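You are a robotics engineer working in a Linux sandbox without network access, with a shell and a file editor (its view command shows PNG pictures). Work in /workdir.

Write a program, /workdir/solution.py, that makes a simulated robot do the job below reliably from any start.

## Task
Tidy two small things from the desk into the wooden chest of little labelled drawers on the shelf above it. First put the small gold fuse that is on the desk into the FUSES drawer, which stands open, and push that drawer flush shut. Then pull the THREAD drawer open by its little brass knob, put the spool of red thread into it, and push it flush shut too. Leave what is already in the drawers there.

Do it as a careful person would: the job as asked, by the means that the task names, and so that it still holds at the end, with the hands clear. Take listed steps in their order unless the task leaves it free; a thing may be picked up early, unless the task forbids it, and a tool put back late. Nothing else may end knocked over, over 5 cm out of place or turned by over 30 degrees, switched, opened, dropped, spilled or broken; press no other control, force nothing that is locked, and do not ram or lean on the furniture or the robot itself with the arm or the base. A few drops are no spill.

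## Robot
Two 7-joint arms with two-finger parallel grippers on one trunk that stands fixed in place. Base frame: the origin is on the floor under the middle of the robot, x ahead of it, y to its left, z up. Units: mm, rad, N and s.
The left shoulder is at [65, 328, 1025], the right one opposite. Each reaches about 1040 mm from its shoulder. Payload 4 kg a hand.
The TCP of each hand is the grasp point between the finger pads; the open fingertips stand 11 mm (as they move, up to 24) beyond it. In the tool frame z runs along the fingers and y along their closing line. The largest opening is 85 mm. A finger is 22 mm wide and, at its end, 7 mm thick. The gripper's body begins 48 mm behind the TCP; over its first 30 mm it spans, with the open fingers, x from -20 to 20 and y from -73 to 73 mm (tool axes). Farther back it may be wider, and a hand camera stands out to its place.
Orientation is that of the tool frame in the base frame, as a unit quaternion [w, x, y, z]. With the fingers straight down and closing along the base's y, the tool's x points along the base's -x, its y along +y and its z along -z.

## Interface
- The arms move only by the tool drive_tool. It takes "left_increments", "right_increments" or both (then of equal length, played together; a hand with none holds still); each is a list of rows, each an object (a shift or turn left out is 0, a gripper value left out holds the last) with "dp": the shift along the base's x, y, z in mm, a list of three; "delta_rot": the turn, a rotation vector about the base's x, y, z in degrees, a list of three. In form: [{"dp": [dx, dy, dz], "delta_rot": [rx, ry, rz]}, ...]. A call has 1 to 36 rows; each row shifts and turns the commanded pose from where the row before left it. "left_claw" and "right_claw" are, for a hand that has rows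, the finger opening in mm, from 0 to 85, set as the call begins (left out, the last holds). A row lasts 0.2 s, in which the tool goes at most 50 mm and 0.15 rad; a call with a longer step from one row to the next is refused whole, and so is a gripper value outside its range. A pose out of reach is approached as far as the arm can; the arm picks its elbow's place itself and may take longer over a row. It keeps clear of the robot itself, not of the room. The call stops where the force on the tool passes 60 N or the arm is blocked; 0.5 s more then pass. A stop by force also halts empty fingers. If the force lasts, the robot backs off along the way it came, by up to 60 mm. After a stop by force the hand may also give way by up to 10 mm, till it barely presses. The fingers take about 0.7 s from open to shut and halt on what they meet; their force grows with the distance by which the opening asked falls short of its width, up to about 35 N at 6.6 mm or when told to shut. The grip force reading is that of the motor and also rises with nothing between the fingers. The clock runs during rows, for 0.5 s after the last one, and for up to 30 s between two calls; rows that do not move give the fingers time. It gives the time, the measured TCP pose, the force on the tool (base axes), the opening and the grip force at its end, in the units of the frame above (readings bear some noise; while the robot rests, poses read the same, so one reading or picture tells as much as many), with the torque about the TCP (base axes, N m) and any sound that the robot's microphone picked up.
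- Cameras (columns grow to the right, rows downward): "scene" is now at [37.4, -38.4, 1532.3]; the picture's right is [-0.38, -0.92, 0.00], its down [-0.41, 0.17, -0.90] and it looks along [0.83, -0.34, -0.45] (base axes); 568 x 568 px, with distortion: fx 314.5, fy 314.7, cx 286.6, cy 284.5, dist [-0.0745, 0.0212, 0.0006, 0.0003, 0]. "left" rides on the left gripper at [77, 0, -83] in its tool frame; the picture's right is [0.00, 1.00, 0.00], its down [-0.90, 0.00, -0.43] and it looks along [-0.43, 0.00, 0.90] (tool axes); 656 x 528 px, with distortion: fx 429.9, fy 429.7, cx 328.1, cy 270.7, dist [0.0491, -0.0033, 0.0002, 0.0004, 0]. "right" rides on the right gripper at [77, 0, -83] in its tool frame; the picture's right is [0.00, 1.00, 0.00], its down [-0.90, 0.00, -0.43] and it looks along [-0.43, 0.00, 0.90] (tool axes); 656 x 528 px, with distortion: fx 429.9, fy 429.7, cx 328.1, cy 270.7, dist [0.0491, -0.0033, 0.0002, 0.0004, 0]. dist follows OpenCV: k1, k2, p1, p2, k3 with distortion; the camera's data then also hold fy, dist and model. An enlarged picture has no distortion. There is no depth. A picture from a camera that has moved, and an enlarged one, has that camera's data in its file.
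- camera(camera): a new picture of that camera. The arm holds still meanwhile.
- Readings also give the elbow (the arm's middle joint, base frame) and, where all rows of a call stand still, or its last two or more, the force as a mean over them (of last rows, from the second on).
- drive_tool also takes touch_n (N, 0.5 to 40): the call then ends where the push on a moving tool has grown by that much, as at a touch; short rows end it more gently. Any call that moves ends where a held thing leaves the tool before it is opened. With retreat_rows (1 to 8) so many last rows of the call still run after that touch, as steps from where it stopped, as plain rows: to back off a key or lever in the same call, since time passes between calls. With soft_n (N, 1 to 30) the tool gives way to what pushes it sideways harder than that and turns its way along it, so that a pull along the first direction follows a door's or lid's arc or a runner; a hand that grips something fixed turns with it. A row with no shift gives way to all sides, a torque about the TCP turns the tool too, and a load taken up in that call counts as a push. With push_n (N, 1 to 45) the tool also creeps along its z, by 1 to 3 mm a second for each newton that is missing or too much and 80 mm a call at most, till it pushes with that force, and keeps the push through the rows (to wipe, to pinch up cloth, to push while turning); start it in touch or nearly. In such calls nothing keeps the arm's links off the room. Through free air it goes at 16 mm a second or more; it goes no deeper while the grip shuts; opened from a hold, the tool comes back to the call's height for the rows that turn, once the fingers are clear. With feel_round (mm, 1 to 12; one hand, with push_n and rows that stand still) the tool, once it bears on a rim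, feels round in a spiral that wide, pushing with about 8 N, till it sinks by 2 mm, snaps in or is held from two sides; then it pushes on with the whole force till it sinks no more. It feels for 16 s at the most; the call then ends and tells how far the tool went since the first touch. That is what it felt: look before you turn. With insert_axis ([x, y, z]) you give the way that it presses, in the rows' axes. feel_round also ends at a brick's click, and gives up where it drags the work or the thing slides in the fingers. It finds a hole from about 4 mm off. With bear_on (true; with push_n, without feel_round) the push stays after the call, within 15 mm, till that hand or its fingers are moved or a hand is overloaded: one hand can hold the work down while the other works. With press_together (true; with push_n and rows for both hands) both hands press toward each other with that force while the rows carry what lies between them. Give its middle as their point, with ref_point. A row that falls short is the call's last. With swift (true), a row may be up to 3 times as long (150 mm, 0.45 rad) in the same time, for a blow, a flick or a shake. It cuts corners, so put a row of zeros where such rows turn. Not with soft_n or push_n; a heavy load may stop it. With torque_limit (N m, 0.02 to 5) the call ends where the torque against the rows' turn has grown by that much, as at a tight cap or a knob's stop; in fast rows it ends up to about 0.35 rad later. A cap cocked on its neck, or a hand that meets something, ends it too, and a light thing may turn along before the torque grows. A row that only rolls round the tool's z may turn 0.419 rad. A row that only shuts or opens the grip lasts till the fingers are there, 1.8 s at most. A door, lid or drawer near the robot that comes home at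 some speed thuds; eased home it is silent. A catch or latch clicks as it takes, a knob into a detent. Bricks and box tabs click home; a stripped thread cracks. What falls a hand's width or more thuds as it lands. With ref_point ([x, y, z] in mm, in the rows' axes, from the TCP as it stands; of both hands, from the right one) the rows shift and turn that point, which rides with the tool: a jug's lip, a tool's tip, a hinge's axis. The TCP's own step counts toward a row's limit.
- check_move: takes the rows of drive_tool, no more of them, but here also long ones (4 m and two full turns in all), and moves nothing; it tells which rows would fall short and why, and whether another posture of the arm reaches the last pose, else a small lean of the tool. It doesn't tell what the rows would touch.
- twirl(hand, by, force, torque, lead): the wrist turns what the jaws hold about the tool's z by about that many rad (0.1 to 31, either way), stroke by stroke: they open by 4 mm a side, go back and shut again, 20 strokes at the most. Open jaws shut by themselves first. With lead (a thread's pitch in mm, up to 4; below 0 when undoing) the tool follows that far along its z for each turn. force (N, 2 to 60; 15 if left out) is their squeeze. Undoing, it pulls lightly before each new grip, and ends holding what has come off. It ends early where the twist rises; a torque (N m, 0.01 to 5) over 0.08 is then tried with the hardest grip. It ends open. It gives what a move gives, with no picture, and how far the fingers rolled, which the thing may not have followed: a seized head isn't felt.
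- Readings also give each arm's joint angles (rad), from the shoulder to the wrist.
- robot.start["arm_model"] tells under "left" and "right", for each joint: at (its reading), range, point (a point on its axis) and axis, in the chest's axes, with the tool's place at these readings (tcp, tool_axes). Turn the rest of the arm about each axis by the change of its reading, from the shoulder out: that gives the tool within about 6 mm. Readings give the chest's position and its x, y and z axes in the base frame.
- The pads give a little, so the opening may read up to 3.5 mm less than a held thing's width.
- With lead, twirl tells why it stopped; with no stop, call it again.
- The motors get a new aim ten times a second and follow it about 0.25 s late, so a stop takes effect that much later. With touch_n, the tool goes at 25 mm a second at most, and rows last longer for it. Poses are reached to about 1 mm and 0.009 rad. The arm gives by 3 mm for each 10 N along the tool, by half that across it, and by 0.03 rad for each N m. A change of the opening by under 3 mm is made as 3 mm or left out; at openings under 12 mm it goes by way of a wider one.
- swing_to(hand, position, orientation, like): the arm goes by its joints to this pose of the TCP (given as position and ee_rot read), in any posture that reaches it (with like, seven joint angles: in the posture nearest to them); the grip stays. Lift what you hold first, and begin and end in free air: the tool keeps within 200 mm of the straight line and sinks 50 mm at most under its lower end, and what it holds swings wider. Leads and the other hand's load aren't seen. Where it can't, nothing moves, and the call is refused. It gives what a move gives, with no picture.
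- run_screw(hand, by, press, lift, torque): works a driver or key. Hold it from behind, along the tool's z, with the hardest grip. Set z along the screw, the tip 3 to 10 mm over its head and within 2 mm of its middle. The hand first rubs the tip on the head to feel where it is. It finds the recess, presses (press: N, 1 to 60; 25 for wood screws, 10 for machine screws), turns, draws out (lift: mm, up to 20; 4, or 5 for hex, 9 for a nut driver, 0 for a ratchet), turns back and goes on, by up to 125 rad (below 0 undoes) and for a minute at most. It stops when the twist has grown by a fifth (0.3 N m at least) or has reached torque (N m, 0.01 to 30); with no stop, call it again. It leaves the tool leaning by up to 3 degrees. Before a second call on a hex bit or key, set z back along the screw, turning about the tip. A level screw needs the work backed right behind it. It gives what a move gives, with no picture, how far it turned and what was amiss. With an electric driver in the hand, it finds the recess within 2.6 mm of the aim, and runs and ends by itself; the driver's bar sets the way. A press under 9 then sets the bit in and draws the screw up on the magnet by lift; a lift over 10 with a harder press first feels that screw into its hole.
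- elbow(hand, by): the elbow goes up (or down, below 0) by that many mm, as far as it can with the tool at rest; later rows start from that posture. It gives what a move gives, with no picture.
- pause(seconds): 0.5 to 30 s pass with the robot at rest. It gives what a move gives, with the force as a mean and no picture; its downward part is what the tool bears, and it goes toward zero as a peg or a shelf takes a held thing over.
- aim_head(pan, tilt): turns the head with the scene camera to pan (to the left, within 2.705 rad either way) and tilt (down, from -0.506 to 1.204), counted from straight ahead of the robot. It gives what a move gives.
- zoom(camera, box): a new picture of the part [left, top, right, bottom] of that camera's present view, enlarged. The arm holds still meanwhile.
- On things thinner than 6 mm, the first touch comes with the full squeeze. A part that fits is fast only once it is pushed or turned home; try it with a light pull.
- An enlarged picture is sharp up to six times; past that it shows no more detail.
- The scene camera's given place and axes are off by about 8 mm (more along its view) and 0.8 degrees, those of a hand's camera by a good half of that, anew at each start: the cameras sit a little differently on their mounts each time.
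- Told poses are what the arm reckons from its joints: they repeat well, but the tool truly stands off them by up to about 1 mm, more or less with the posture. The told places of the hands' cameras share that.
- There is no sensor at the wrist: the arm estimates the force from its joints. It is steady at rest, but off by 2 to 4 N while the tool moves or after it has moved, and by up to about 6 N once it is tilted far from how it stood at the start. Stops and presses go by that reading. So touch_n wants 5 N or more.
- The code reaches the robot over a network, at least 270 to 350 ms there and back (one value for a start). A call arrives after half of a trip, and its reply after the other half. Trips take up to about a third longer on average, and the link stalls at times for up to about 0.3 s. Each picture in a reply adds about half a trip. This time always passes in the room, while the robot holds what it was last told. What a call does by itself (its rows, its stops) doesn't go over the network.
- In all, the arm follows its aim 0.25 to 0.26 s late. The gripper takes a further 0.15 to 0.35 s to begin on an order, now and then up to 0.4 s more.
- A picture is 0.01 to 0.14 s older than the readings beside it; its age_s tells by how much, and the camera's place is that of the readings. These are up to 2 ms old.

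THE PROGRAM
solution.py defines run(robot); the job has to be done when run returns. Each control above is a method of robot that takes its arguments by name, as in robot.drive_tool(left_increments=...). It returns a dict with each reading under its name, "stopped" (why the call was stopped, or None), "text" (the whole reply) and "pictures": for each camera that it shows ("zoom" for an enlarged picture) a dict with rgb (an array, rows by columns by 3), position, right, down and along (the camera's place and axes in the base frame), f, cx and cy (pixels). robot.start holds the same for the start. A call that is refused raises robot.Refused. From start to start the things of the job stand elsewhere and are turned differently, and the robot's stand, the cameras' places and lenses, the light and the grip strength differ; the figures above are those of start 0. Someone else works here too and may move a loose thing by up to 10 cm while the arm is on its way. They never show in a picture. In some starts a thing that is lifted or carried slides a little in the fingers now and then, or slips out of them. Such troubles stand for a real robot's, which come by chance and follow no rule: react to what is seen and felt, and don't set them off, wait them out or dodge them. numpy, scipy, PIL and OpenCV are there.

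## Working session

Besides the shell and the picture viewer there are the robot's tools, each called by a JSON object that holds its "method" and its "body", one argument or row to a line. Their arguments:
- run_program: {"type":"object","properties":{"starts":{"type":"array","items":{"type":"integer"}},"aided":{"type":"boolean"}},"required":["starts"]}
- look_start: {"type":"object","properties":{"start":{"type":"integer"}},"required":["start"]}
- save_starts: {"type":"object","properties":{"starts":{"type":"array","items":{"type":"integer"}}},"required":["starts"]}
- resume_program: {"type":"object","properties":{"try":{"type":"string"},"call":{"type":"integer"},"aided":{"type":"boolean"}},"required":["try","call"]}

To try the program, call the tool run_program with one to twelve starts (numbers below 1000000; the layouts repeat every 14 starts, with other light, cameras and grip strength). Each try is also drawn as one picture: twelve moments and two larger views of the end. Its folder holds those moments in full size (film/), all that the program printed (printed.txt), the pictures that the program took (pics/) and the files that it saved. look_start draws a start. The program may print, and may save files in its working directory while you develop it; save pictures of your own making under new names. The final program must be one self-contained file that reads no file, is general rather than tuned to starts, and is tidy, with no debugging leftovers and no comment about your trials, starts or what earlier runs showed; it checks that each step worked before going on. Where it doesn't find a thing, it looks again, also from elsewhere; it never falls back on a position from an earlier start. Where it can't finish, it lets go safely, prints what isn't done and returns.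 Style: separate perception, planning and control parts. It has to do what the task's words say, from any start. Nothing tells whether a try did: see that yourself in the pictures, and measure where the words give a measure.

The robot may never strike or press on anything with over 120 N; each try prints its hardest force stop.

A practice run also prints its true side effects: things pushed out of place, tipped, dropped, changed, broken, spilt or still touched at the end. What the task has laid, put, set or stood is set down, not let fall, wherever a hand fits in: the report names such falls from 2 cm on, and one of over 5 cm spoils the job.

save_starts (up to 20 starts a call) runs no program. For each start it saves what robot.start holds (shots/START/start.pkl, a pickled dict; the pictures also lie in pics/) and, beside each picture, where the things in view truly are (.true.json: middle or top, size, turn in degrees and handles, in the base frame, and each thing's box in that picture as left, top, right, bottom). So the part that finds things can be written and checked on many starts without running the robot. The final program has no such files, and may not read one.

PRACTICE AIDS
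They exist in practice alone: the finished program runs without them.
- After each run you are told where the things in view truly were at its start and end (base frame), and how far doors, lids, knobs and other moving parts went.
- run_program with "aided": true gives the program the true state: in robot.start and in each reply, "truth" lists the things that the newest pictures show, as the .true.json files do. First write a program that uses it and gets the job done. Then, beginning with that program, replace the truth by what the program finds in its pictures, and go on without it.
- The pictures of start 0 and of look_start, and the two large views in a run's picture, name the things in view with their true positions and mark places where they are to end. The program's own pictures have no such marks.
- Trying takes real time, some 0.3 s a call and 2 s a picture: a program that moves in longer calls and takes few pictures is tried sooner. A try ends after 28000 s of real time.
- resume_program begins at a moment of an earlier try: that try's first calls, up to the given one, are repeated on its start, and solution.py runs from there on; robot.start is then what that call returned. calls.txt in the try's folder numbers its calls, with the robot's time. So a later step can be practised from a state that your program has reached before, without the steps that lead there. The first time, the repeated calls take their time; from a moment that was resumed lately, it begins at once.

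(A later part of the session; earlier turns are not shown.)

```bash
cd /workdir && cat src/a_base.py src/b_chest.py
```

```text
"""Tidy a fuse and a spool of thread from the desk into their labelled drawers.

Parts, in this order: shapes and geometry, perception, planning, control, the job.
Lengths are in mm, forces in N, and headings and pitches in degrees.
"""
from dataclasses import dataclass, field, replace
from functools import lru_cache
from itertools import chain, combinations, islice, product, takewhile

import cv2
import numpy as np
from scipy import ndimage
from scipy.optimize import least_squares, minimize
from scipy.spatial.distance import cdist
from scipy.spatial.transform import Rotation

# ======================================================================================
# Shapes and geometry
# ======================================================================================

UP = np.array([0.0, 0.0, 1.0])

# A drawer's axes: x into the chest, y to the left, z up, from the middle of its label.
CELL = np.array([105.0, 85.0])      # pitch of the drawers, across and up
LABEL = np.array([31.3, 7.5])       # half width and half height of a label
DRAWER_HALF_WIDTH, DRAWER_LENGTH, DRAWER_WALL = 46.5, 155.0, 5.0
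RIM_Z, FLOOR_Z, UNDERSIDE_Z = 17.0, -50.0, -55.0
KNOB_Z, KNOB_RADIUS, KNOB_HEAD, KNOB_LENGTH = -30.0, 10.0, 24.0, 32.0
DRAWER_TRAVEL = 115.0
SHELF_LEDGE, SHELF_DROP = 75.0, 95.0    # the shelf's front edge, and its underside below the lowest labels
BRACKET_DROP = 70.0
PAD_HALF_WIDTH, PAD_LENGTH, WIDE_OPEN = 11.0, 37.5, 85.0


class Trouble(Exception):
    """A step did not work."""


class NoWay(Trouble):
    """The robot refused a call; nothing has moved."""


class Missed(Trouble):
    """A thing was not caught, or got away, near a place."""

    def __init__(self, message, place):
        super().__init__(message)
        self.place = place


def unit(vector):
    return np.asarray(vector, float) / np.linalg.norm(vector)


def turn(axis, degrees):
    return Rotation.from_euler(axis, degrees, degrees=True).as_matrix()


def heading_of(vector):
    return float(np.degrees(np.arctan2(vector[1], vector[0])))


def wrap(degrees):
    return (degrees + 180.0) % 360.0 - 180.0


def tool_axes(heading, pitch, roll=0.0):
    """Fingers along the heading and pitched below level, with the hand's camera on top."""
    level = np.array([[0.0, 0.0, 1.0], [0.0, -1.0, 0.0], [1.0, 0.0, 0.0]])
    return turn("z", heading) @ turn("y", pitch) @ level @ turn("z", roll)


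def ring(count):
    angles = np.linspace(0.0, 2 * np.pi, count, endpoint=False)
    return np.c_[np.cos(angles), np.sin(angles), np.zeros(count)]


@dataclass
class Pose:
    """A place with axes (as columns), in the base frame unless said otherwise."""
    origin: np.ndarray
    axes: np.ndarray

    def out(self, local):
        return np.asarray(local, float) @ self.axes.T + self.origin

    def into(self, points):
        return (np.asarray(points, float) - self.origin) @ self.axes

    def shifted(self, shift):
        return Pose(self.origin + shift, self.axes)

    def at(self, local):
        return Pose(self.out(local), self.axes)

    def spun(self, pivot, degrees):
        """Turned about the upright line through a point."""
        return Pose(pivot + turn("z", degrees) @ (self.origin - pivot), turn("z", degrees) @ self.axes)

    def toward(self, other, share):
        spin = Rotation.from_matrix(other.axes @ self.axes.T).as_rotvec()
        return Pose(self.origin + share * (other.origin - self.origin),
                    Rotation.from_rotvec(share * spin).as_matrix() @ self.axes)

    def distance(self, other):
        """The shift in mm and the turn in rad between two poses."""
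        return (np.linalg.norm(other.origin - self.origin),
                Rotation.from_matrix(other.axes @ self.axes.T).magnitude())


@dataclass(frozen=True)
class Colour:
    """A hue (degrees) and its spread, its least strength against a grey ground, and the most as a multiple."""
    hue: float
    spread: float
    strength: float
    excess: float


@dataclass(frozen=True)
class Kind:
    """A small thing as a stack of cylinders (colour, radius, bottom, top) about its middle."""
    name: str
    parts: tuple
    own_colour: Colour      # which tells it from its neighbours
    grip_heights: tuple     # of the fingers' lowest corner over its lower end, best first
    lying_grip: float       # the same, along it, when it is taken lying
    slant: float            # by which its top end dips when it lies
    max_tilt: float         # at which it may be let go in the drawer

    @property
    def colours(self):
        return list(dict.fromkeys(part[0] for part in self.parts))

    @property
    def radius(self):
        return max(part[1] for part in self.parts)

    @property
    def half_height(self):
        return self.parts[-1][3]

    @property
    def reversible(self):
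        return self.parts[0][:2] == self.parts[-1][:2]

    def rims(self, count=24):
        """For each part, points round its two ends."""
        return np.array([np.vstack([ring(count) * radius + [0, 0, z] for z in (bottom, top)])
                         for _, radius, bottom, top in self.parts])

    def points(self):
        return np.vstack([ring(24) * radius + [0, 0, z] for _, radius, bottom, top in self.parts
                          for z in np.linspace(bottom, top, int((top - bottom) / 5) + 2)])


BRASS, GLASS = Colour(60.0, 15.0, 0.32, 6.0), Colour(175.0, 35.0, 0.1, 7.0)
WOOD, RED = Colour(35.0, 15.0, 0.28, 5.0), Colour(-8.0, 24.0, 0.22, 14.0)
FUSE = Kind("fuse", ((GLASS, 14.0, -14.0, -3.0), (BRASS, 10.5, -3.0, 14.0)), BRASS,
            grip_heights=(14.5,), lying_grip=16.0, slant=11.5, max_tilt=45.0)
SPOOL = Kind("spool", ((WOOD, 15.0, -22.0, -19.0), (RED, 13.0, -19.0, 19.0), (WOOD, 15.0, 19.0, 22.0)), RED,
             grip_heights=(26.0, 30.0), lying_grip=26.0, slant=0.0, max_tilt=10.0)


def fingertip(opening):
    """How far the fingertips stand beyond the TCP."""
    return np.sqrt(57.5 ** 2 - (opening / 2 - 5.7) ** 2) - 33.0


def box_points(x, y, z, step=3.0):
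    spans = [np.linspace(low, high, int(np.ceil((high - low) / step)) + 1) for low, high in (x, y, z)]
    points = np.reshape(np.meshgrid(*spans), (3, -1)).T
    return points[((points == points.min(0)) | (points == points.max(0))).any(1)]


def bar_points(start, end, half_thickness, half_width):
    """A link of a finger, between two places in the tool's y and z."""
    length, along = np.linalg.norm(np.subtract(end, start)), unit(np.subtract(end, start))
    points = box_points((-half_width, half_width), (-half_thickness, half_thickness),
                        (-0.7 * half_thickness, length + 0.7 * half_thickness))
    return np.c_[points[:, 0], start + points[:, 2:] * along + points[:, 1:2] * [along[1], -along[0]]]


@lru_cache(None)
def finger_parts(opening):
    """Points on the outside of each link of the two fingers, in the tool frame."""
    half, tip = opening / 2, fingertip(opening)
    swing = np.arctan2(half - 5.7, tip + 33.0) - np.arctan2(37.0, 44.0)
    crank = (30.6 + 31.5 * np.cos(swing) - 3.8 * np.sin(swing), -83.5 - 31.5 * np.sin(swing) - 3.8 * np.cos(swing))
    knuckle, heel = (half + 25.5, tip - 51.0), (half + 7.5, tip - 44.5)
    parts = [box_points((-PAD_HALF_WIDTH, PAD_HALF_WIDTH), (half, half + 7), (tip - PAD_LENGTH, tip)),
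             box_points((-8, 8), (half + 7, half + 13), (tip - 40, tip - 6)),
             bar_points(knuckle, crank, 5.5, 13.5), bar_points((13.2, -77.5), heel, 6.0, 19.5),
             bar_points(heel, knuckle, 6.0, 8.0)]
    return parts + [part * [1, -1, 1] for part in parts]


@lru_cache(None)
def hand_points(opening):
    """Points on the outside of the gripper, its camera and the wrist, in the tool frame."""
    rounds = [(39, z) for z in range(-97, -140, -8)] + [(46, z) for z in range(-140, -300, -12)]
    boxes = [((-20, 20), (-42, 42), (-97, -63)), ((-68, -38), (-20, 20), (-117, -78)),
             ((66, 102), (-21, 21), (-100, -61)), ((40, 80), (-47, 47), (-160, -135))]
    return np.vstack(finger_parts(opening) + [ring(32) * radius + [0, 0, z] for radius, z in rounds]
                     + [box_points(*box, step=6.0) for box in boxes])


# ======================================================================================
# Perception: pictures
# ======================================================================================

class View:
    """A picture with its camera. The mount error is shared by all views of that camera."""

    def __init__(self, picture, mount_error=None):
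        self.rgb = np.ascontiguousarray(picture["rgb"], np.uint8)
        self.size = np.array(self.rgb.shape[1::-1])
        self.focal = np.array([picture["f"], picture.get("fy", picture["f"])], float)
        self.centre = np.array([picture["cx"], picture["cy"]], float)
        self.dist = np.array(picture.get("dist", np.zeros(5)), float)
        axes = np.c_[picture["right"], picture["down"], picture["along"]]
        self.told = Pose(np.array(picture["position"], float), Rotation.from_matrix(axes).as_matrix())
        self.mount_error = np.zeros(6) if mount_error is None else mount_error
        self.clear = np.ones(self.rgb.shape[:2], np.float32)

    def hide(self, parts):
        """Mark the pixels that these convex parts (of the robot's own hand) cover."""
        for points in parts:
            hull = cv2.convexHull(np.clip(self.project(points), -2000, 2000).astype(np.int32))
            cv2.fillConvexPoly(self.clear, hull, 0.0)
        self.clear = cv2.erode(self.clear, np.ones((9, 9), np.uint8))

    def pose(self, error=None):
        error = self.mount_error if error is None else error
        return Pose(self.told.out(error[:3]),
                    self.told.axes @ Rotation.from_rotvec(error[3:], degrees=True).as_matrix())

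    def project(self, points, error=None):
        local = self.pose(error).into(points)
        x, y = np.moveaxis(local[..., :2] / np.maximum(local[..., 2:], 1e-3), -1, 0)
        k1, k2, p1, p2, k3 = self.dist
        r2 = np.minimum(x * x + y * y, 3.0)
        radial = 1 + r2 * (k1 + r2 * (k2 + r2 * k3))
        bent = np.stack([x * radial + 2 * p1 * x * y + p2 * (r2 + 2 * x * x),
                         y * radial + 2 * p2 * x * y + p1 * (r2 + 2 * y * y)], -1)
        return bent * self.focal + self.centre

    def rays(self, pixels):
        matrix = np.array([[self.focal[0], 0, self.centre[0]], [0, self.focal[1], self.centre[1]], [0, 0, 1]])
        flat = cv2.undistortPoints(np.reshape(pixels, (-1, 1, 2)).astype(float), matrix, self.dist)[:, 0]
        return np.c_[flat, np.ones(len(flat))] @ self.pose().axes.T

    def on_level(self, pixels, z):
        """Where the pixels' rays meet the level plane at height z."""
        rays, eye = self.rays(pixels), self.pose().origin
        return eye + rays * (z - eye[2]) / np.minimum(rays[:, 2:], -1e-3)

    def shows(self, points, margin=0.0):
        pixels = self.project(points)
        return ((pixels >= margin) & (pixels <= self.size - 1 - margin)).all(-1)

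    def sample(self, image, points, outside=0.0):
        """The values of an image of this view at a 2D array of points."""
        pixels = np.clip(self.project(points), -9, 9999).astype(np.float32)
        return cv2.remap(image, pixels, None, cv2.INTER_LINEAR, borderValue=(outside,) * 3)


def blur(image, sigma):
    return cv2.GaussianBlur(np.asarray(image, np.float32), (0, 0), sigma)


def plane_grid(origin, rows_axis, columns_axis, rows, columns):
    return origin + np.multiply.outer(rows, rows_axis)[:, None] + np.multiply.outer(columns, columns_axis)[None]


# ======================================================================================
# Perception: the chest of drawers
# ======================================================================================

MOUNT_SPREAD = np.repeat([6.0, 0.8], 3)     # how far a camera may sit off its told place (mm, degrees)
POSE_SPREAD = np.repeat([0.5, 0.1], 3)      # and how much more each told pose may stray
LEGIBLE = 0.6
LABEL_CORNERS = np.c_[np.zeros(4), LABEL * [[1, 1], [-1, 1], [-1, -1], [1, -1]]]


@dataclass
class Chest:
    """The plane of the shut fronts, with its origin on the label of cell (0, 0)."""
    origin: np.ndarray
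    heading: float
    cells: list = field(default_factory=list)
    openings: dict = field(default_factory=dict)

    @property
    def frame(self):
        return Pose(self.origin, turn("z", self.heading))

    def slot(self, cell):
        return self.frame.at([0.0, *(CELL * cell)])

    def drawer(self, cell, opening=None):
        return self.slot(cell).at([-(self.openings.get(cell, 0.0) if opening is None else opening), 0, 0])


def paleness(view):
    return view.rgb[..., 2].astype(np.float32)


def label_blobs(view):
    """Middles and areas (px) of oblong pale patches on a wood-coloured ground."""
    pale, rgb = blur(paleness(view), 0.7), view.rgb.astype(np.float32)
    span = int(view.focal[0] / 20) | 1
    ground = cv2.medianBlur(pale.astype(np.uint8), min(2 * span + 1, 151)).astype(np.float32)
    close = np.ones((3, int(view.focal[0] / 110) | 1), np.uint8)
    mask = cv2.morphologyEx((pale > 1.7 * ground + 12).astype(np.uint8), cv2.MORPH_CLOSE, close)
    blobs = []
    for contour in cv2.findContours(mask, cv2.RETR_EXTERNAL, cv2.CHAIN_APPROX_SIMPLE)[0]:
        middle, sides, _ = cv2.minAreaRect(contour)
        short, long = sorted(np.add(sides, 1.0))
        if not (0.025 < long / view.focal[0] < 0.2 and 2.0 < long / short < 7.0):
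            continue
        x, y, w, h = cv2.boundingRect(contour)
        around = rgb[max(y - h, 0):y + 2 * h, max(x - h, 0):x + w + h].reshape(-1, 3)
        red, green, blue = np.median(around, axis=0)
        if w > h and red > 1.15 * green > 1.15 * blue:
            blobs.append([*middle, long * short])
    return np.reshape(blobs, (-1, 3))


def whole_block(cells):
    """All cells of the rows and columns that the given ones span."""
    columns, rows = (range(min(index), max(index) + 1) for index in zip(*cells))
    return [(column, row) for column in columns for row in rows]


def guess_chest(view):
    """The upright plane on which most label blobs fall into the drawers' lattice."""
    blobs = label_blobs(view)
    if len(blobs) < 6:
        return None
    rays, eye = view.rays(blobs[:, :2]), view.pose().origin
    depths = np.arange(350.0, 1500.0, 4.0)
    best_score, best = 0.0, None
    for heading in heading_of(np.median(rays, axis=0)) + np.arange(-60.0, 60.0):
        local = rays @ turn("z", heading)
        ahead = np.maximum(local[:, 0], 0.05)
        spots = depths[:, None, None] * (local[:, 1:] / ahead[:, None])
        areas = blobs[:, 2] * (depths[:, None] / view.focal[0]) ** 2 / ahead ** 3
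        weights = np.exp(-2 * np.log(areas / (4.8 * LABEL.prod())) ** 2)
        phases = (np.exp(2j * np.pi * spots / CELL) * weights[..., None]).sum(1)
        scores = np.abs(phases).sum(1) / 2
        k = scores.argmax()
        if scores[k] > best_score:
            best_score, best = scores[k], (heading, depths[k], np.angle(phases[k]) / (2 * np.pi) * CELL, spots[k])
    if best_score < 4.0:
        return None
    heading, depth, offset, spots = best
    steps = (spots - offset) / CELL
    cells = np.round(steps)[(np.abs(steps - np.round(steps)) * CELL).max(1) < 12].astype(int)
    if len(cells) < 6:
        return None
    filled = np.zeros(np.ptp(cells, axis=0) + 1, bool)
    filled[tuple((cells - cells.min(0)).T)] = True
    groups = ndimage.label(filled)[0]
    block = np.argwhere(groups == np.bincount(groups[filled]).argmax()) + cells.min(0)
    if len(block) < 6 or np.ptp(block, axis=0).min() < 1:
        return None
    return Chest(eye + turn("z", heading) @ [depth, *offset], heading, whole_block(block))


def label_patch(view, drawer, margin, step):
    """The drawer's front around its label, seen square on."""
    across, up = (np.arange(-round((half + margin) / step), round((half + margin) / step) + 1) * step
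                  for half in LABEL)
    return view.sample(paleness(view), plane_grid(drawer.origin, -UP, -drawer.axes[:, 1], up, across))


def edge_line(patch, expected, span):
    """The line (offset, slope) along which the patch turns pale, going down its rows near a given one."""
    first = int(round(expected)) - 6
    band = np.gradient(blur(patch, 1.0), axis=0)[first:first + 13, span]
    peak = np.clip(band.argmax(0), 2, 10)
    near = np.arange(-2, 3)[:, None] + peak
    weights = np.maximum(np.take_along_axis(band, near, 0), 1e-3) ** 2
    rows = first + (weights * near).sum(0) / weights.sum(0)
    slope, offset = np.polyfit(span, rows, 1)
    return offset, slope, np.std(rows - offset - slope * span)


def measure_label(view, drawer, reach):
    """The pixels of the corners of the label that lies within reach of its expected place, or None."""
    step, border = 0.5, 5.0
    if not view.shows(drawer.out(LABEL_CORNERS * 1.1), 3).all():
        return None
    patch = label_patch(view, drawer, reach + border, step)
    rim, (wide, high) = int(border / step), np.round(2 * LABEL / step).astype(int)
    template = np.pad(np.ones((high, wide), np.float32), rim)
    filled = cv2.morphologyEx(patch, cv2.MORPH_CLOSE, np.ones((9, 13), np.uint8))
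    _, likeness, _, (left, top) = cv2.minMaxLoc(cv2.matchTemplate(filled, template, cv2.TM_CCOEFF_NORMED))
    if likeness < 0.8:
        return None
    left, top, (rows, columns) = left + rim, top + rim, patch.shape
    along, down = np.arange(left + 6, left + wide - 6), np.arange(top + 4, top + high - 4)
    lines = [edge_line(filled, top - 0.5, along), edge_line(-filled, top + high - 0.5, along),
             edge_line(filled.T, left - 0.5, down), edge_line(-filled.T, left + wide - 0.5, down)]
    if max(line[2] for line in lines) > 1.0:
        return None
    corners = []
    for level, side in ((0, 2), (0, 3), (1, 3), (1, 2)):
        row = lines[level][0] + lines[level][1] * (left if side == 2 else left + wide)
        column = lines[side][0] + lines[side][1] * (top + high / 2)
        corners.append([0.0, ((columns - 1) / 2 - column) * step, ((rows - 1) / 2 - row) * step])
    return view.project(drawer.out(corners))


def middle_of(corners):
    """Where the diagonals of a quadrangle cross."""
    share = np.linalg.solve(np.c_[corners[2] - corners[0], corners[1] - corners[3]], corners[1] - corners[0])[0]
    return corners[0] + share * (corners[2] - corners[0])


def shut_labels(view, chest, cells, reach):
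    """The middles of the shut drawers' labels that a view shows: in the chest's frame, and as pixels."""
    found = [(cell, measure_label(view, chest.slot(cell), reach)) for cell in cells
             if chest.openings.get(cell, 0.0) < 0.5]
    found = [(cell, corners) for cell, corners in found if corners is not None]
    return (np.array([[0.0, *(CELL * cell)] for cell, _ in found]),
            np.array([middle_of(corners) for _, corners in found]))


def fit_chest(views, chest, reach):
    """Refit the chest's place and the mount error of the views' camera to the labels; tells whether they fit."""
    seen = [(view, *shut_labels(view, chest, chest.cells, reach)) for view in views]
    seen = [sight for sight in seen if len(sight[1]) >= 3]
    if len(seen) < min(len(views), 3):
        return False

    def misses(x):
        frame, mount, strays = Pose(x[:3], turn("z", x[3])), x[4:10], x[10:].reshape(-1, 6)
        terms = [(view.project(frame.out(local), mount + stray) - pixels).ravel() / 0.3
                 for (view, local, pixels), stray in zip(seen, strays)]
        return np.concatenate(terms + [mount / MOUNT_SPREAD, (strays / POSE_SPREAD).ravel()])

    first = np.r_[chest.origin, chest.heading, views[0].mount_error, np.zeros(6 * len(seen))]
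    fit = least_squares(misses, first, loss="soft_l1", f_scale=2.0)
    if np.median(np.abs(fit.fun)) > 3.0:
        return False
    chest.origin, chest.heading = fit.x[:3], fit.x[3]
    views[0].mount_error[:] = fit.x[4:10]
    return True


def measure_opening(view, chest, cell):
    """How far a drawer stands out, judged against the shut ones around it, and its label's corners; or None."""
    local, pixels = shut_labels(view, chest, [other for other in chest.cells
                                              if 0 < np.abs(np.subtract(other, cell)).max() <= 2], 5.0)
    error = view.mount_error
    if len(local) >= 2:
        error = least_squares(lambda e: np.r_[(view.project(chest.frame.out(local), e) - pixels).ravel() / 0.3,
                                              (e - view.mount_error) / (2 * POSE_SPREAD)], error, loss="soft_l1").x

    def misses(opening, corners):
        drawer = chest.drawer(cell, opening[0])
        middle = view.project(drawer.origin, error) - middle_of(corners)
        outline = view.project(drawer.out(LABEL_CORNERS), error) - corners - middle
        scale = np.linalg.norm(drawer.origin - view.pose().origin) / view.focal[0]
        return scale * np.r_[middle, 0.15 * outline.ravel()]

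    best_miss, best = 2.0, None
    for guess in np.arange(0.0, DRAWER_TRAVEL + 5, 8.0):
        corners = measure_label(view, chest.drawer(cell, guess), 6.0)
        if corners is not None:
            fit = least_squares(misses, [guess], args=(corners,))
            if np.linalg.norm(fit.fun) < best_miss and fit.x[0] > -15.0:
                best_miss, best = np.linalg.norm(fit.fun), (float(fit.x[0]), corners)
    return best


def inked_part(ink):
    """The part of an image that bears ink, at a standard size, with its mean taken off."""
    rows, columns = (np.flatnonzero((ink > 0.5).any(axis)) for axis in (1, 0))
    if len(rows) < 3 or len(columns) < 3:
        return np.zeros((16, 96), np.float32)
    part = blur(cv2.resize(ink[rows[0]:rows[-1] + 1, columns[0]:columns[-1] + 1], (96, 16),
                           interpolation=cv2.INTER_AREA), 1.0)
    return (part - part.mean()) / np.linalg.norm(part - part.mean())


@lru_cache(None)
def printed(word):
    canvas = np.zeros((120, 80 * len(word) + 40), np.uint8)
    cv2.putText(canvas, word, (20, 95), cv2.FONT_HERSHEY_SIMPLEX, 3.0, 255, 10, cv2.LINE_AA)
    return inked_part(canvas.astype(np.float32) / 255)


def word_likeness(view, corners, word):
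    """How much the label with these corners reads like the word, from -1 to 1."""
    target = np.float32([[-5, -5], [245, -5], [245, 57], [-5, 57]])
    patch = cv2.warpPerspective(paleness(view), cv2.getPerspectiveTransform(np.float32(corners), target), (240, 52),
                                flags=cv2.INTER_CUBIC)
    dark, pale = np.percentile(patch, [3, 90])
    return float((inked_part(np.clip((pale - patch) / max(pale - dark, 1.0), 0, 1)) * printed(word)).sum())


def read_drawers(view, chest, words):
    """Note which drawers there are and which stand open; give the cells of those that bear the words."""
    labels = {cell: measure_opening(view, chest, cell) for cell in chest.cells}
    labels = {cell: label for cell, label in labels.items() if label is not None}
    chest.cells = whole_block(labels or chest.cells)
    chest.openings.update({cell: opening for cell, (opening, _) in labels.items() if opening > 30.0})
    found = {}
    for word in words:
        scores = {cell: word_likeness(view, corners, word) for cell, (_, corners) in labels.items()}
        best, second = (sorted(scores.values(), reverse=True) + [0.0, 0.0])[:2]
        if best > LEGIBLE and best > second + 0.2:
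            found[word] = max(scores, key=scores.get)
    return found
```

```bash
cd /workdir && cat src/p_job.py
```

```text
# ======================================================================================
# The job
# ======================================================================================

FLUSH, WORKING_OPENING = 1.0, 110.0
HOVER, TOUCH = 55.0, 7.0
ATTEMPTS = 10
FAULTS = (Trouble, ValueError, cv2.error)       # the last two where a picture defeats a fit


@dataclass
class Site:
    """A thing on the desk, with the map round it and the views that this was made from."""
    kind: Kind
    thing: Pose
    desk: DeskMap
    views: list


class Job:
    def __init__(self, robot):
        self.link = Link(robot)
        self.head = Head(self.link)
        self.hands = [Hand(self.link, side) for side in ("left", "right")]
        self.hand = None        # the hand at work
        self.chest = None
        self.cells = {}         # of the drawers, by their words
        self.first_looks = {}   # into the open drawers, by their words
        self.desk_z = None
        self.last_grip = None
        self.blocked = []       # poses of grips that the hand could not get down to

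    # ---- the chest

    def find_chest(self, words):
        """Take the arms out of the view, look round with the head for the chest, and read its labels."""
        for hand in self.hands:
            hand.swing(hand.park_pose, hand.park_posture)
        pan, tilt = np.degrees(self.link.start["head pan, tilt"])
        for turned, tilted in [(0, 10), (0, tilt), (35, 10), (-35, 10), (75, 10), (-75, 10), (0, -10)]:
            rough = guess_chest(self.head.look(np.clip(pan + turned, -150, 150), tilted))
            if rough is None:
                continue
            labels = np.array([rough.slot(cell).origin for cell in rough.cells])
            view = self.head.look(heading_of(labels.mean(0)), tilted)
            around = [label + rough.frame.axes @ [0.0, *(CELL * side)] for label in labels for side in (-1.5, 1.5)]
            view = self.head.enlarge(view, np.array(around))
            chest = guess_chest(view)
            if chest is not None and all(fit_chest([view], chest, reach) for reach in (15.0, 6.0)):
                cells = read_drawers(view, chest, words)
                if len(cells) == len(words):
                    self.chest, self.cells = chest, cells
                    return
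        raise Trouble("the chest with the drawers " + " and ".join(words) + " was not found")

    def put_hand_to_work(self, cell):
        """Choose the hand nearer to a drawer, and measure the chest and the camera's mount with it."""
        chest = self.chest
        hand, idle = sorted(self.hands, key=lambda hand: np.linalg.norm(hand.arm.shoulder - chest.slot(cell).origin))
        if hand is self.hand:
            return
        self.park()
        self.hand, hand.arm.idle_arm = hand, idle.middle_line
        views = list(hand.views_from(chest, label_viewpoints(hand.arm, chest, cell)))
        for view in views:
            if fit_chest([view], chest, 32.0):
                break
        if len(views) < 3 or not all(fit_chest(views, chest, reach) for reach in (15.0, 5.0)):
            raise Trouble(f"the {hand.side} hand's camera did not make out the chest")

    def park(self):
        if self.hand is not None:
            self.hand.travel(self.chest, self.hand.park_pose)
            self.hand = None

    def check_opening(self, word):
        """Measure how far the drawer stands out, and make sure of its label."""
        cell = self.cells[word]
        for view in self.hand.views_from(self.chest, drawer_viewpoints(self.hand.arm, self.chest, cell)):
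            opening, corners = measure_opening(view, self.chest, cell) or (None, None)
            if opening is not None and word_likeness(view, corners, word) > LEGIBLE:
                self.chest.openings[cell] = opening if opening >= FLUSH else 0.0
                return self.chest.openings[cell]
        raise Trouble(f"the label of the {word} drawer was not seen")

    def go_before_knob(self, word, pose, finger_opening):
        self.hand.set_opening(finger_opening)
        if not self.hand.travel(self.chest, pose):
            raise Trouble(f"the knob of the {word} drawer is out of reach")

    def leave_knob(self):
        self.hand.move([self.hand.pose.shifted(-45.0 * self.chest.frame.axes[:, 0])], within=ROUGHLY)
        self.hand.set_opening(WIDE_OPEN)

    def pull_open(self, word):
        """Pull a drawer out by its knob, unless it stands open."""
        chest, cell = self.chest, self.cells[word]
        self.put_hand_to_work(cell)
        hand, opening = self.hand, self.check_opening(word)
        for force in (20.0, 30.0, 40.0):
            if opening > WORKING_OPENING - 8.0:
                return
            self.go_before_knob(word, knob_grip(chest, cell, opening + 55.0), 46.0)
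            if not hand.drive([knob_grip(chest, cell, opening)], step=5.0, touch_n=12.0):
                hand.set_opening(0.0)
                if abs(hand.opening - 2 * KNOB_RADIUS) < 6.0:
                    start, outward = hand.pose, -chest.frame.axes[:, 0]
                    hand.drive([start.shifted((WORKING_OPENING - opening) * outward)], step=5.0, touch_n=force)
                    chest.openings[cell] = opening + (hand.pose.origin - start.origin) @ outward
                hand.set_opening(46.0)
            self.leave_knob()
            opening = self.check_opening(word)
        if opening < WORKING_OPENING - 20.0:
            raise Trouble(f"the {word} drawer does not open")

    def push_shut(self, word):
        """Ease a drawer home with the fingertips on its knob, till it is seen to be flush."""
        self.put_hand_to_work(self.cells[word])
        hand, chest, cell = self.hand, self.chest, self.cells[word]
        for force in (12.0, 25.0, 40.0):
            opening = chest.openings[cell]
            self.go_before_knob(word, knob_touch(chest, cell, opening + 25.0), 0.0)
            hand.move([knob_touch(chest, cell, opening + 8.0)], within=1.0)
            if not hand.drive([knob_touch(chest, cell, min(opening, 7.0))], step=5.0, touch_n=force):
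                hand.drive([knob_touch(chest, cell, -4.0 - 0.35 * force)], step=0.5, touch_n=force)
            fingertips = hand.pose.out([0.0, 0.0, fingertip(0.0)])
            chest.openings[cell] = max(0.0, -chest.slot(cell).into(fingertips)[0] - KNOB_LENGTH)
            self.leave_knob()
            if self.check_opening(word) < FLUSH:
                return
        raise Trouble(f"the {word} drawer stands {chest.openings[cell]:.0f} mm out")

    # ---- the desk

    def likely_spots(self, kind, focus):
        """Spots on the desk where a thing seems to be, found by looking about from the focus outward."""
        hand, chest, sightings = self.hand, self.chest, []
        for count, view in enumerate(hand.views_from(chest, search_viewpoints(hand.arm, chest, focus))):
            sightings += [sighting for sighting in find_things(view, kind, focus[2], focus, 800.0)
                          if -DESK_DEPTH < chest.frame.into(sighting.pose.origin)[0] < DRAWER_LENGTH]
            sightings.sort(key=lambda sighting: sighting.promise)
            while sightings and sightings[-1].promise > (GOOD_PROMISE if count < 2 else FAIR_PROMISE):
                yield np.r_[sightings.pop().pose.origin[:2], focus[2]]

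    def survey(self, kind, spot):
        """Look closely at a spot on the desk; gives the site of the thing there, or None."""
        hand, chest = self.hand, self.chest
        for _ in range(2):
            views = list(hand.views_from(chest, survey_viewpoints(hand.arm, chest, spot, CLOSE_EYES)))
            desk_z = measure_desk_height(views, spot, DESK_Z_RANGE if self.desk_z is None else 6.0)
            thing = desk_z and locate_near(views, kind, np.r_[spot[:2], desk_z], 160.0)
            if thing is None:
                return None
            aimed_at, spot = spot, np.r_[thing.origin[:2], desk_z]
            if np.linalg.norm((spot - aimed_at)[:2]) < 50.0:
                break
        desk = DeskMap(views, Pose(spot, chest.frame.axes), thing.out(kind.points()))
        if desk.stands_free < 0.4:
            return None
        self.desk_z = desk_z
        return Site(kind, thing, desk, views)

    def locate(self, kind, focus, last_seen_there):
        """Find a thing on the desk, beginning at the focus; gives its site, or None."""
        focus, tried = np.r_[focus[:2], self.desk_z or USUAL_DESK_Z], []
        for spot in chain([focus] if last_seen_there else [], self.likely_spots(kind, focus)):
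            if sum(np.linalg.norm(spot - other) < 45.0 for other in tried) < 2:
                site = self.survey(kind, spot)
                if site is not None:
                    return site
                tried.append(spot)
        return None

    def choose_grip(self, site, drawer_pitch):
        """Bring the hand over the thing for the best grip; in a narrow place, look from the sides first."""
        hand, chest, frame = self.hand, self.chest, site.desk.frame

        def grips():
            return plan_grips(hand.arm, chest, site.desk, site.kind, site.thing, drawer_pitch, self.blocked)

        best = next(grips(), None)
        if best is None or best.clearance < 10.0 or not best.for_drawer:
            site.views += hand.views_from(chest, survey_viewpoints(hand.arm, chest, frame.origin, SIDE_EYES))
            site.desk = DeskMap(site.views, frame, site.thing.out(site.kind.points()))
        for grip in islice(grips(), 15):
            if hand.travel(chest, grip.high) and hand.can_follow([grip.pose]):
                return grip
        raise Trouble(f"the {site.kind.name} is out of reach")

    def lower_onto(self, grip, pose):
        """Go down to a pose; a touch just short of it is taken for the desk's, and eased off."""
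        hand = self.hand
        if hand.drive([pose], step=5.0, touch_n=TOUCH):
            if hand.pose.distance(pose)[0] > 6.0:
                self.blocked.append(grip.pose)
                raise Missed(f"the hand met something on its way down to the {grip.hold.kind.name}", pose.origin)
            hand.drive([hand.pose.shifted(3.0 * UP)])

    def pick_up(self, site, grip):
        """Go down on the thing from above, looking at it once more on the way; take it and lift it."""
        hand, kind = self.hand, site.kind
        try:
            hand.set_opening(grip.opening)
            self.lower_onto(grip, grip.pose.shifted(HOVER * UP))
            view = hand.look()
            seen = fit_resting([view], [tints(view)], kind, [site.thing])
            shift = seen.pose.origin - site.thing.origin
            if seen.likeness < 0.4 or np.linalg.norm(shift) > 8.0:
                raise Missed(f"the {kind.name} is no longer where it was", site.thing.origin)
            self.last_grip = replace(grip, pose=grip.pose.shifted(shift))
            hand.move([self.last_grip.pose.shifted(HOVER * UP)], within=1.0)
            self.lower_onto(grip, self.last_grip.pose)
            if not hand.close_on(grip.hold):
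                hand.set_opening(grip.opening)
                raise Missed(f"the fingers did not close on the {kind.name}", site.thing.origin)
            hand.rise_to(grip.high)
        except Missed:
            hand.rise_to(grip.high)
            raise

    def set_down(self, options):
        """Stand the held thing on the desk by the first of the pairs of poses (high, low) that is in reach."""
        hand, hold = self.hand, self.hand.hold
        for high, low in options:
            if hand.travel(self.chest, high) and hand.can_follow([low]):
                try:
                    hand.move([low.shifted(25.0 * UP)], step=15.0)
                    hand.drive([low.shifted(-2.0 * UP)], step=1.5, touch_n=TOUCH)
                    hand.set_opening(hold.widest + 8.0)
                finally:
                    hand.rise_to(high)
                return low.out(hold.pose.origin)
        raise Trouble(f"no place was found to set the {hold.kind.name} down")

    # ---- the inside of a drawer

    def put_in(self, word, spools):
        """Carry the held thing over the drawer, lower it as far as the hand goes in, and let it go."""
        hand, chest, hold = self.hand, self.chest, self.hand.hold
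        for placing in islice(plan_placings(hand.arm, chest, self.cells[word], spools, lambda pitch: hold), 0, 200, 20):
            if hand.travel(chest, placing.front) and hand.can_follow([placing.over, placing.low]):
                try:
                    hand.move([placing.over], step=15.0, within=1.0)
                    hand.drive([placing.low.shifted(-8.0 * UP)], step=1.5, touch_n=TOUCH)
                    hand.set_opening(hold.release_opening)
                finally:
                    hand.rise_to(placing.over)
                    hand.move([placing.front], step=15.0, within=ROUGHLY)
                return
        raise Trouble(f"the hand does not reach into the {word} drawer")

    def look_inside(self, word):
        """A view down into an open drawer, always from the same place."""
        hand, chest = self.hand, self.chest
        hand.set_opening(WIDE_OPEN)
        for view in hand.views_from(chest, inside_viewpoints(hand.arm, chest, self.cells[word])):
            return view
        raise Trouble(f"the inside of the {word} drawer cannot be seen")

    def has_gained(self, word):
        """Whether something has come into an open drawer since the first look into it."""
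        view, cell = self.look_inside(word), self.cells[word]
        first = self.first_looks.setdefault(word, view)
        return changed_area(first, view, self.chest.drawer(cell), self.chest.openings[cell]) > THING_AREA

    def put_away(self, kind, word):
        """Fetch a thing from the desk, again if it gets away, till it is in the open drawer."""
        self.pull_open(word)
        if self.has_gained(word):
            return
        hand, chest, cell = self.hand, self.chest, self.cells[word]
        drawer = chest.drawer(cell)
        spools = standing_spools(self.first_looks[word], drawer)
        model = next(plan_placings(hand.arm, chest, cell, spools,
                                   lambda pitch: standing_hold(kind, pitch, kind.grip_heights[0])), None)
        if model is None:
            raise Trouble(f"there is no room for the {kind.name} in the {word} drawer")
        focus, seen, let_go_inside = chest.slot(cell).out([-DESK_DEPTH / 2, 100.0, 0.0]), False, False
        for _ in range(ATTEMPTS):
            hand.set_opening(WIDE_OPEN)
            site = self.locate(kind, focus, seen)
            if site is None:
                if let_go_inside:
                    return
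                raise Trouble(f"the {kind.name} was not found on the desk")
            try:
                seen, let_go_inside = True, False
                grip = self.choose_grip(site, model.pitch)
                self.pick_up(site, grip)
                if not grip.for_drawer:
                    focus = self.set_down(plan_moves_aside(hand.arm, chest, site.desk, grip, model.pitch))
                    continue
                self.put_in(word, spools)
                focus, let_go_inside = drawer.origin, True
            except Missed as missed:
                print(f"Trying again: {missed}.")
                focus = missed.place
                if np.linalg.norm(focus - drawer.origin) > 250.0:
                    continue
                x, y, _ = drawer.into(focus)
                let_go_inside = x > DRAWER_WALL and abs(y) < DRAWER_HALF_WIDTH
            if self.has_gained(word):
                return
        raise Trouble(f"the {kind.name} got away too often")

    def withdraw(self):
        """Stand what is still held where it was taken, and take the hand away."""
        if self.hand is not None and self.hand.hold is not None:
            self.set_down([(self.last_grip.high, self.last_grip.pose)])
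        self.park()


def attempt(job, step, arguments):
    """Do a step; if it goes wrong, take the hand away and do it once more."""
    try:
        step(*arguments)
    except FAULTS as fault:
        print(f"Starting the step anew: {fault}.")
        job.withdraw()
        step(*arguments)


def run(robot):
    job = Job(robot)
    steps = [("find the chest of drawers", job.find_chest, [["FUSES", "THREAD"]]),
             ("put the fuse into the FUSES drawer", job.put_away, [FUSE, "FUSES"]),
             ("push the FUSES drawer shut", job.push_shut, ["FUSES"]),
             ("pull the THREAD drawer open and put the spool into it", job.put_away, [SPOOL, "THREAD"]),
             ("push the THREAD drawer shut", job.push_shut, ["THREAD"])]
    for done, (_, step, arguments) in enumerate(steps):
        try:
            attempt(job, step, arguments)
        except FAULTS as fault:
            print(f"Stopped: {fault}. Not done: " + "; ".join(name for name, _, _ in steps[done:]) + ".")
            break
    else:
        print("The fuse and the spool are in their drawers, and both drawers are shut.")
    try:
        job.withdraw()
    except FAULTS as fault:
        print(f"The hand could not be put away: {fault}.")
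```

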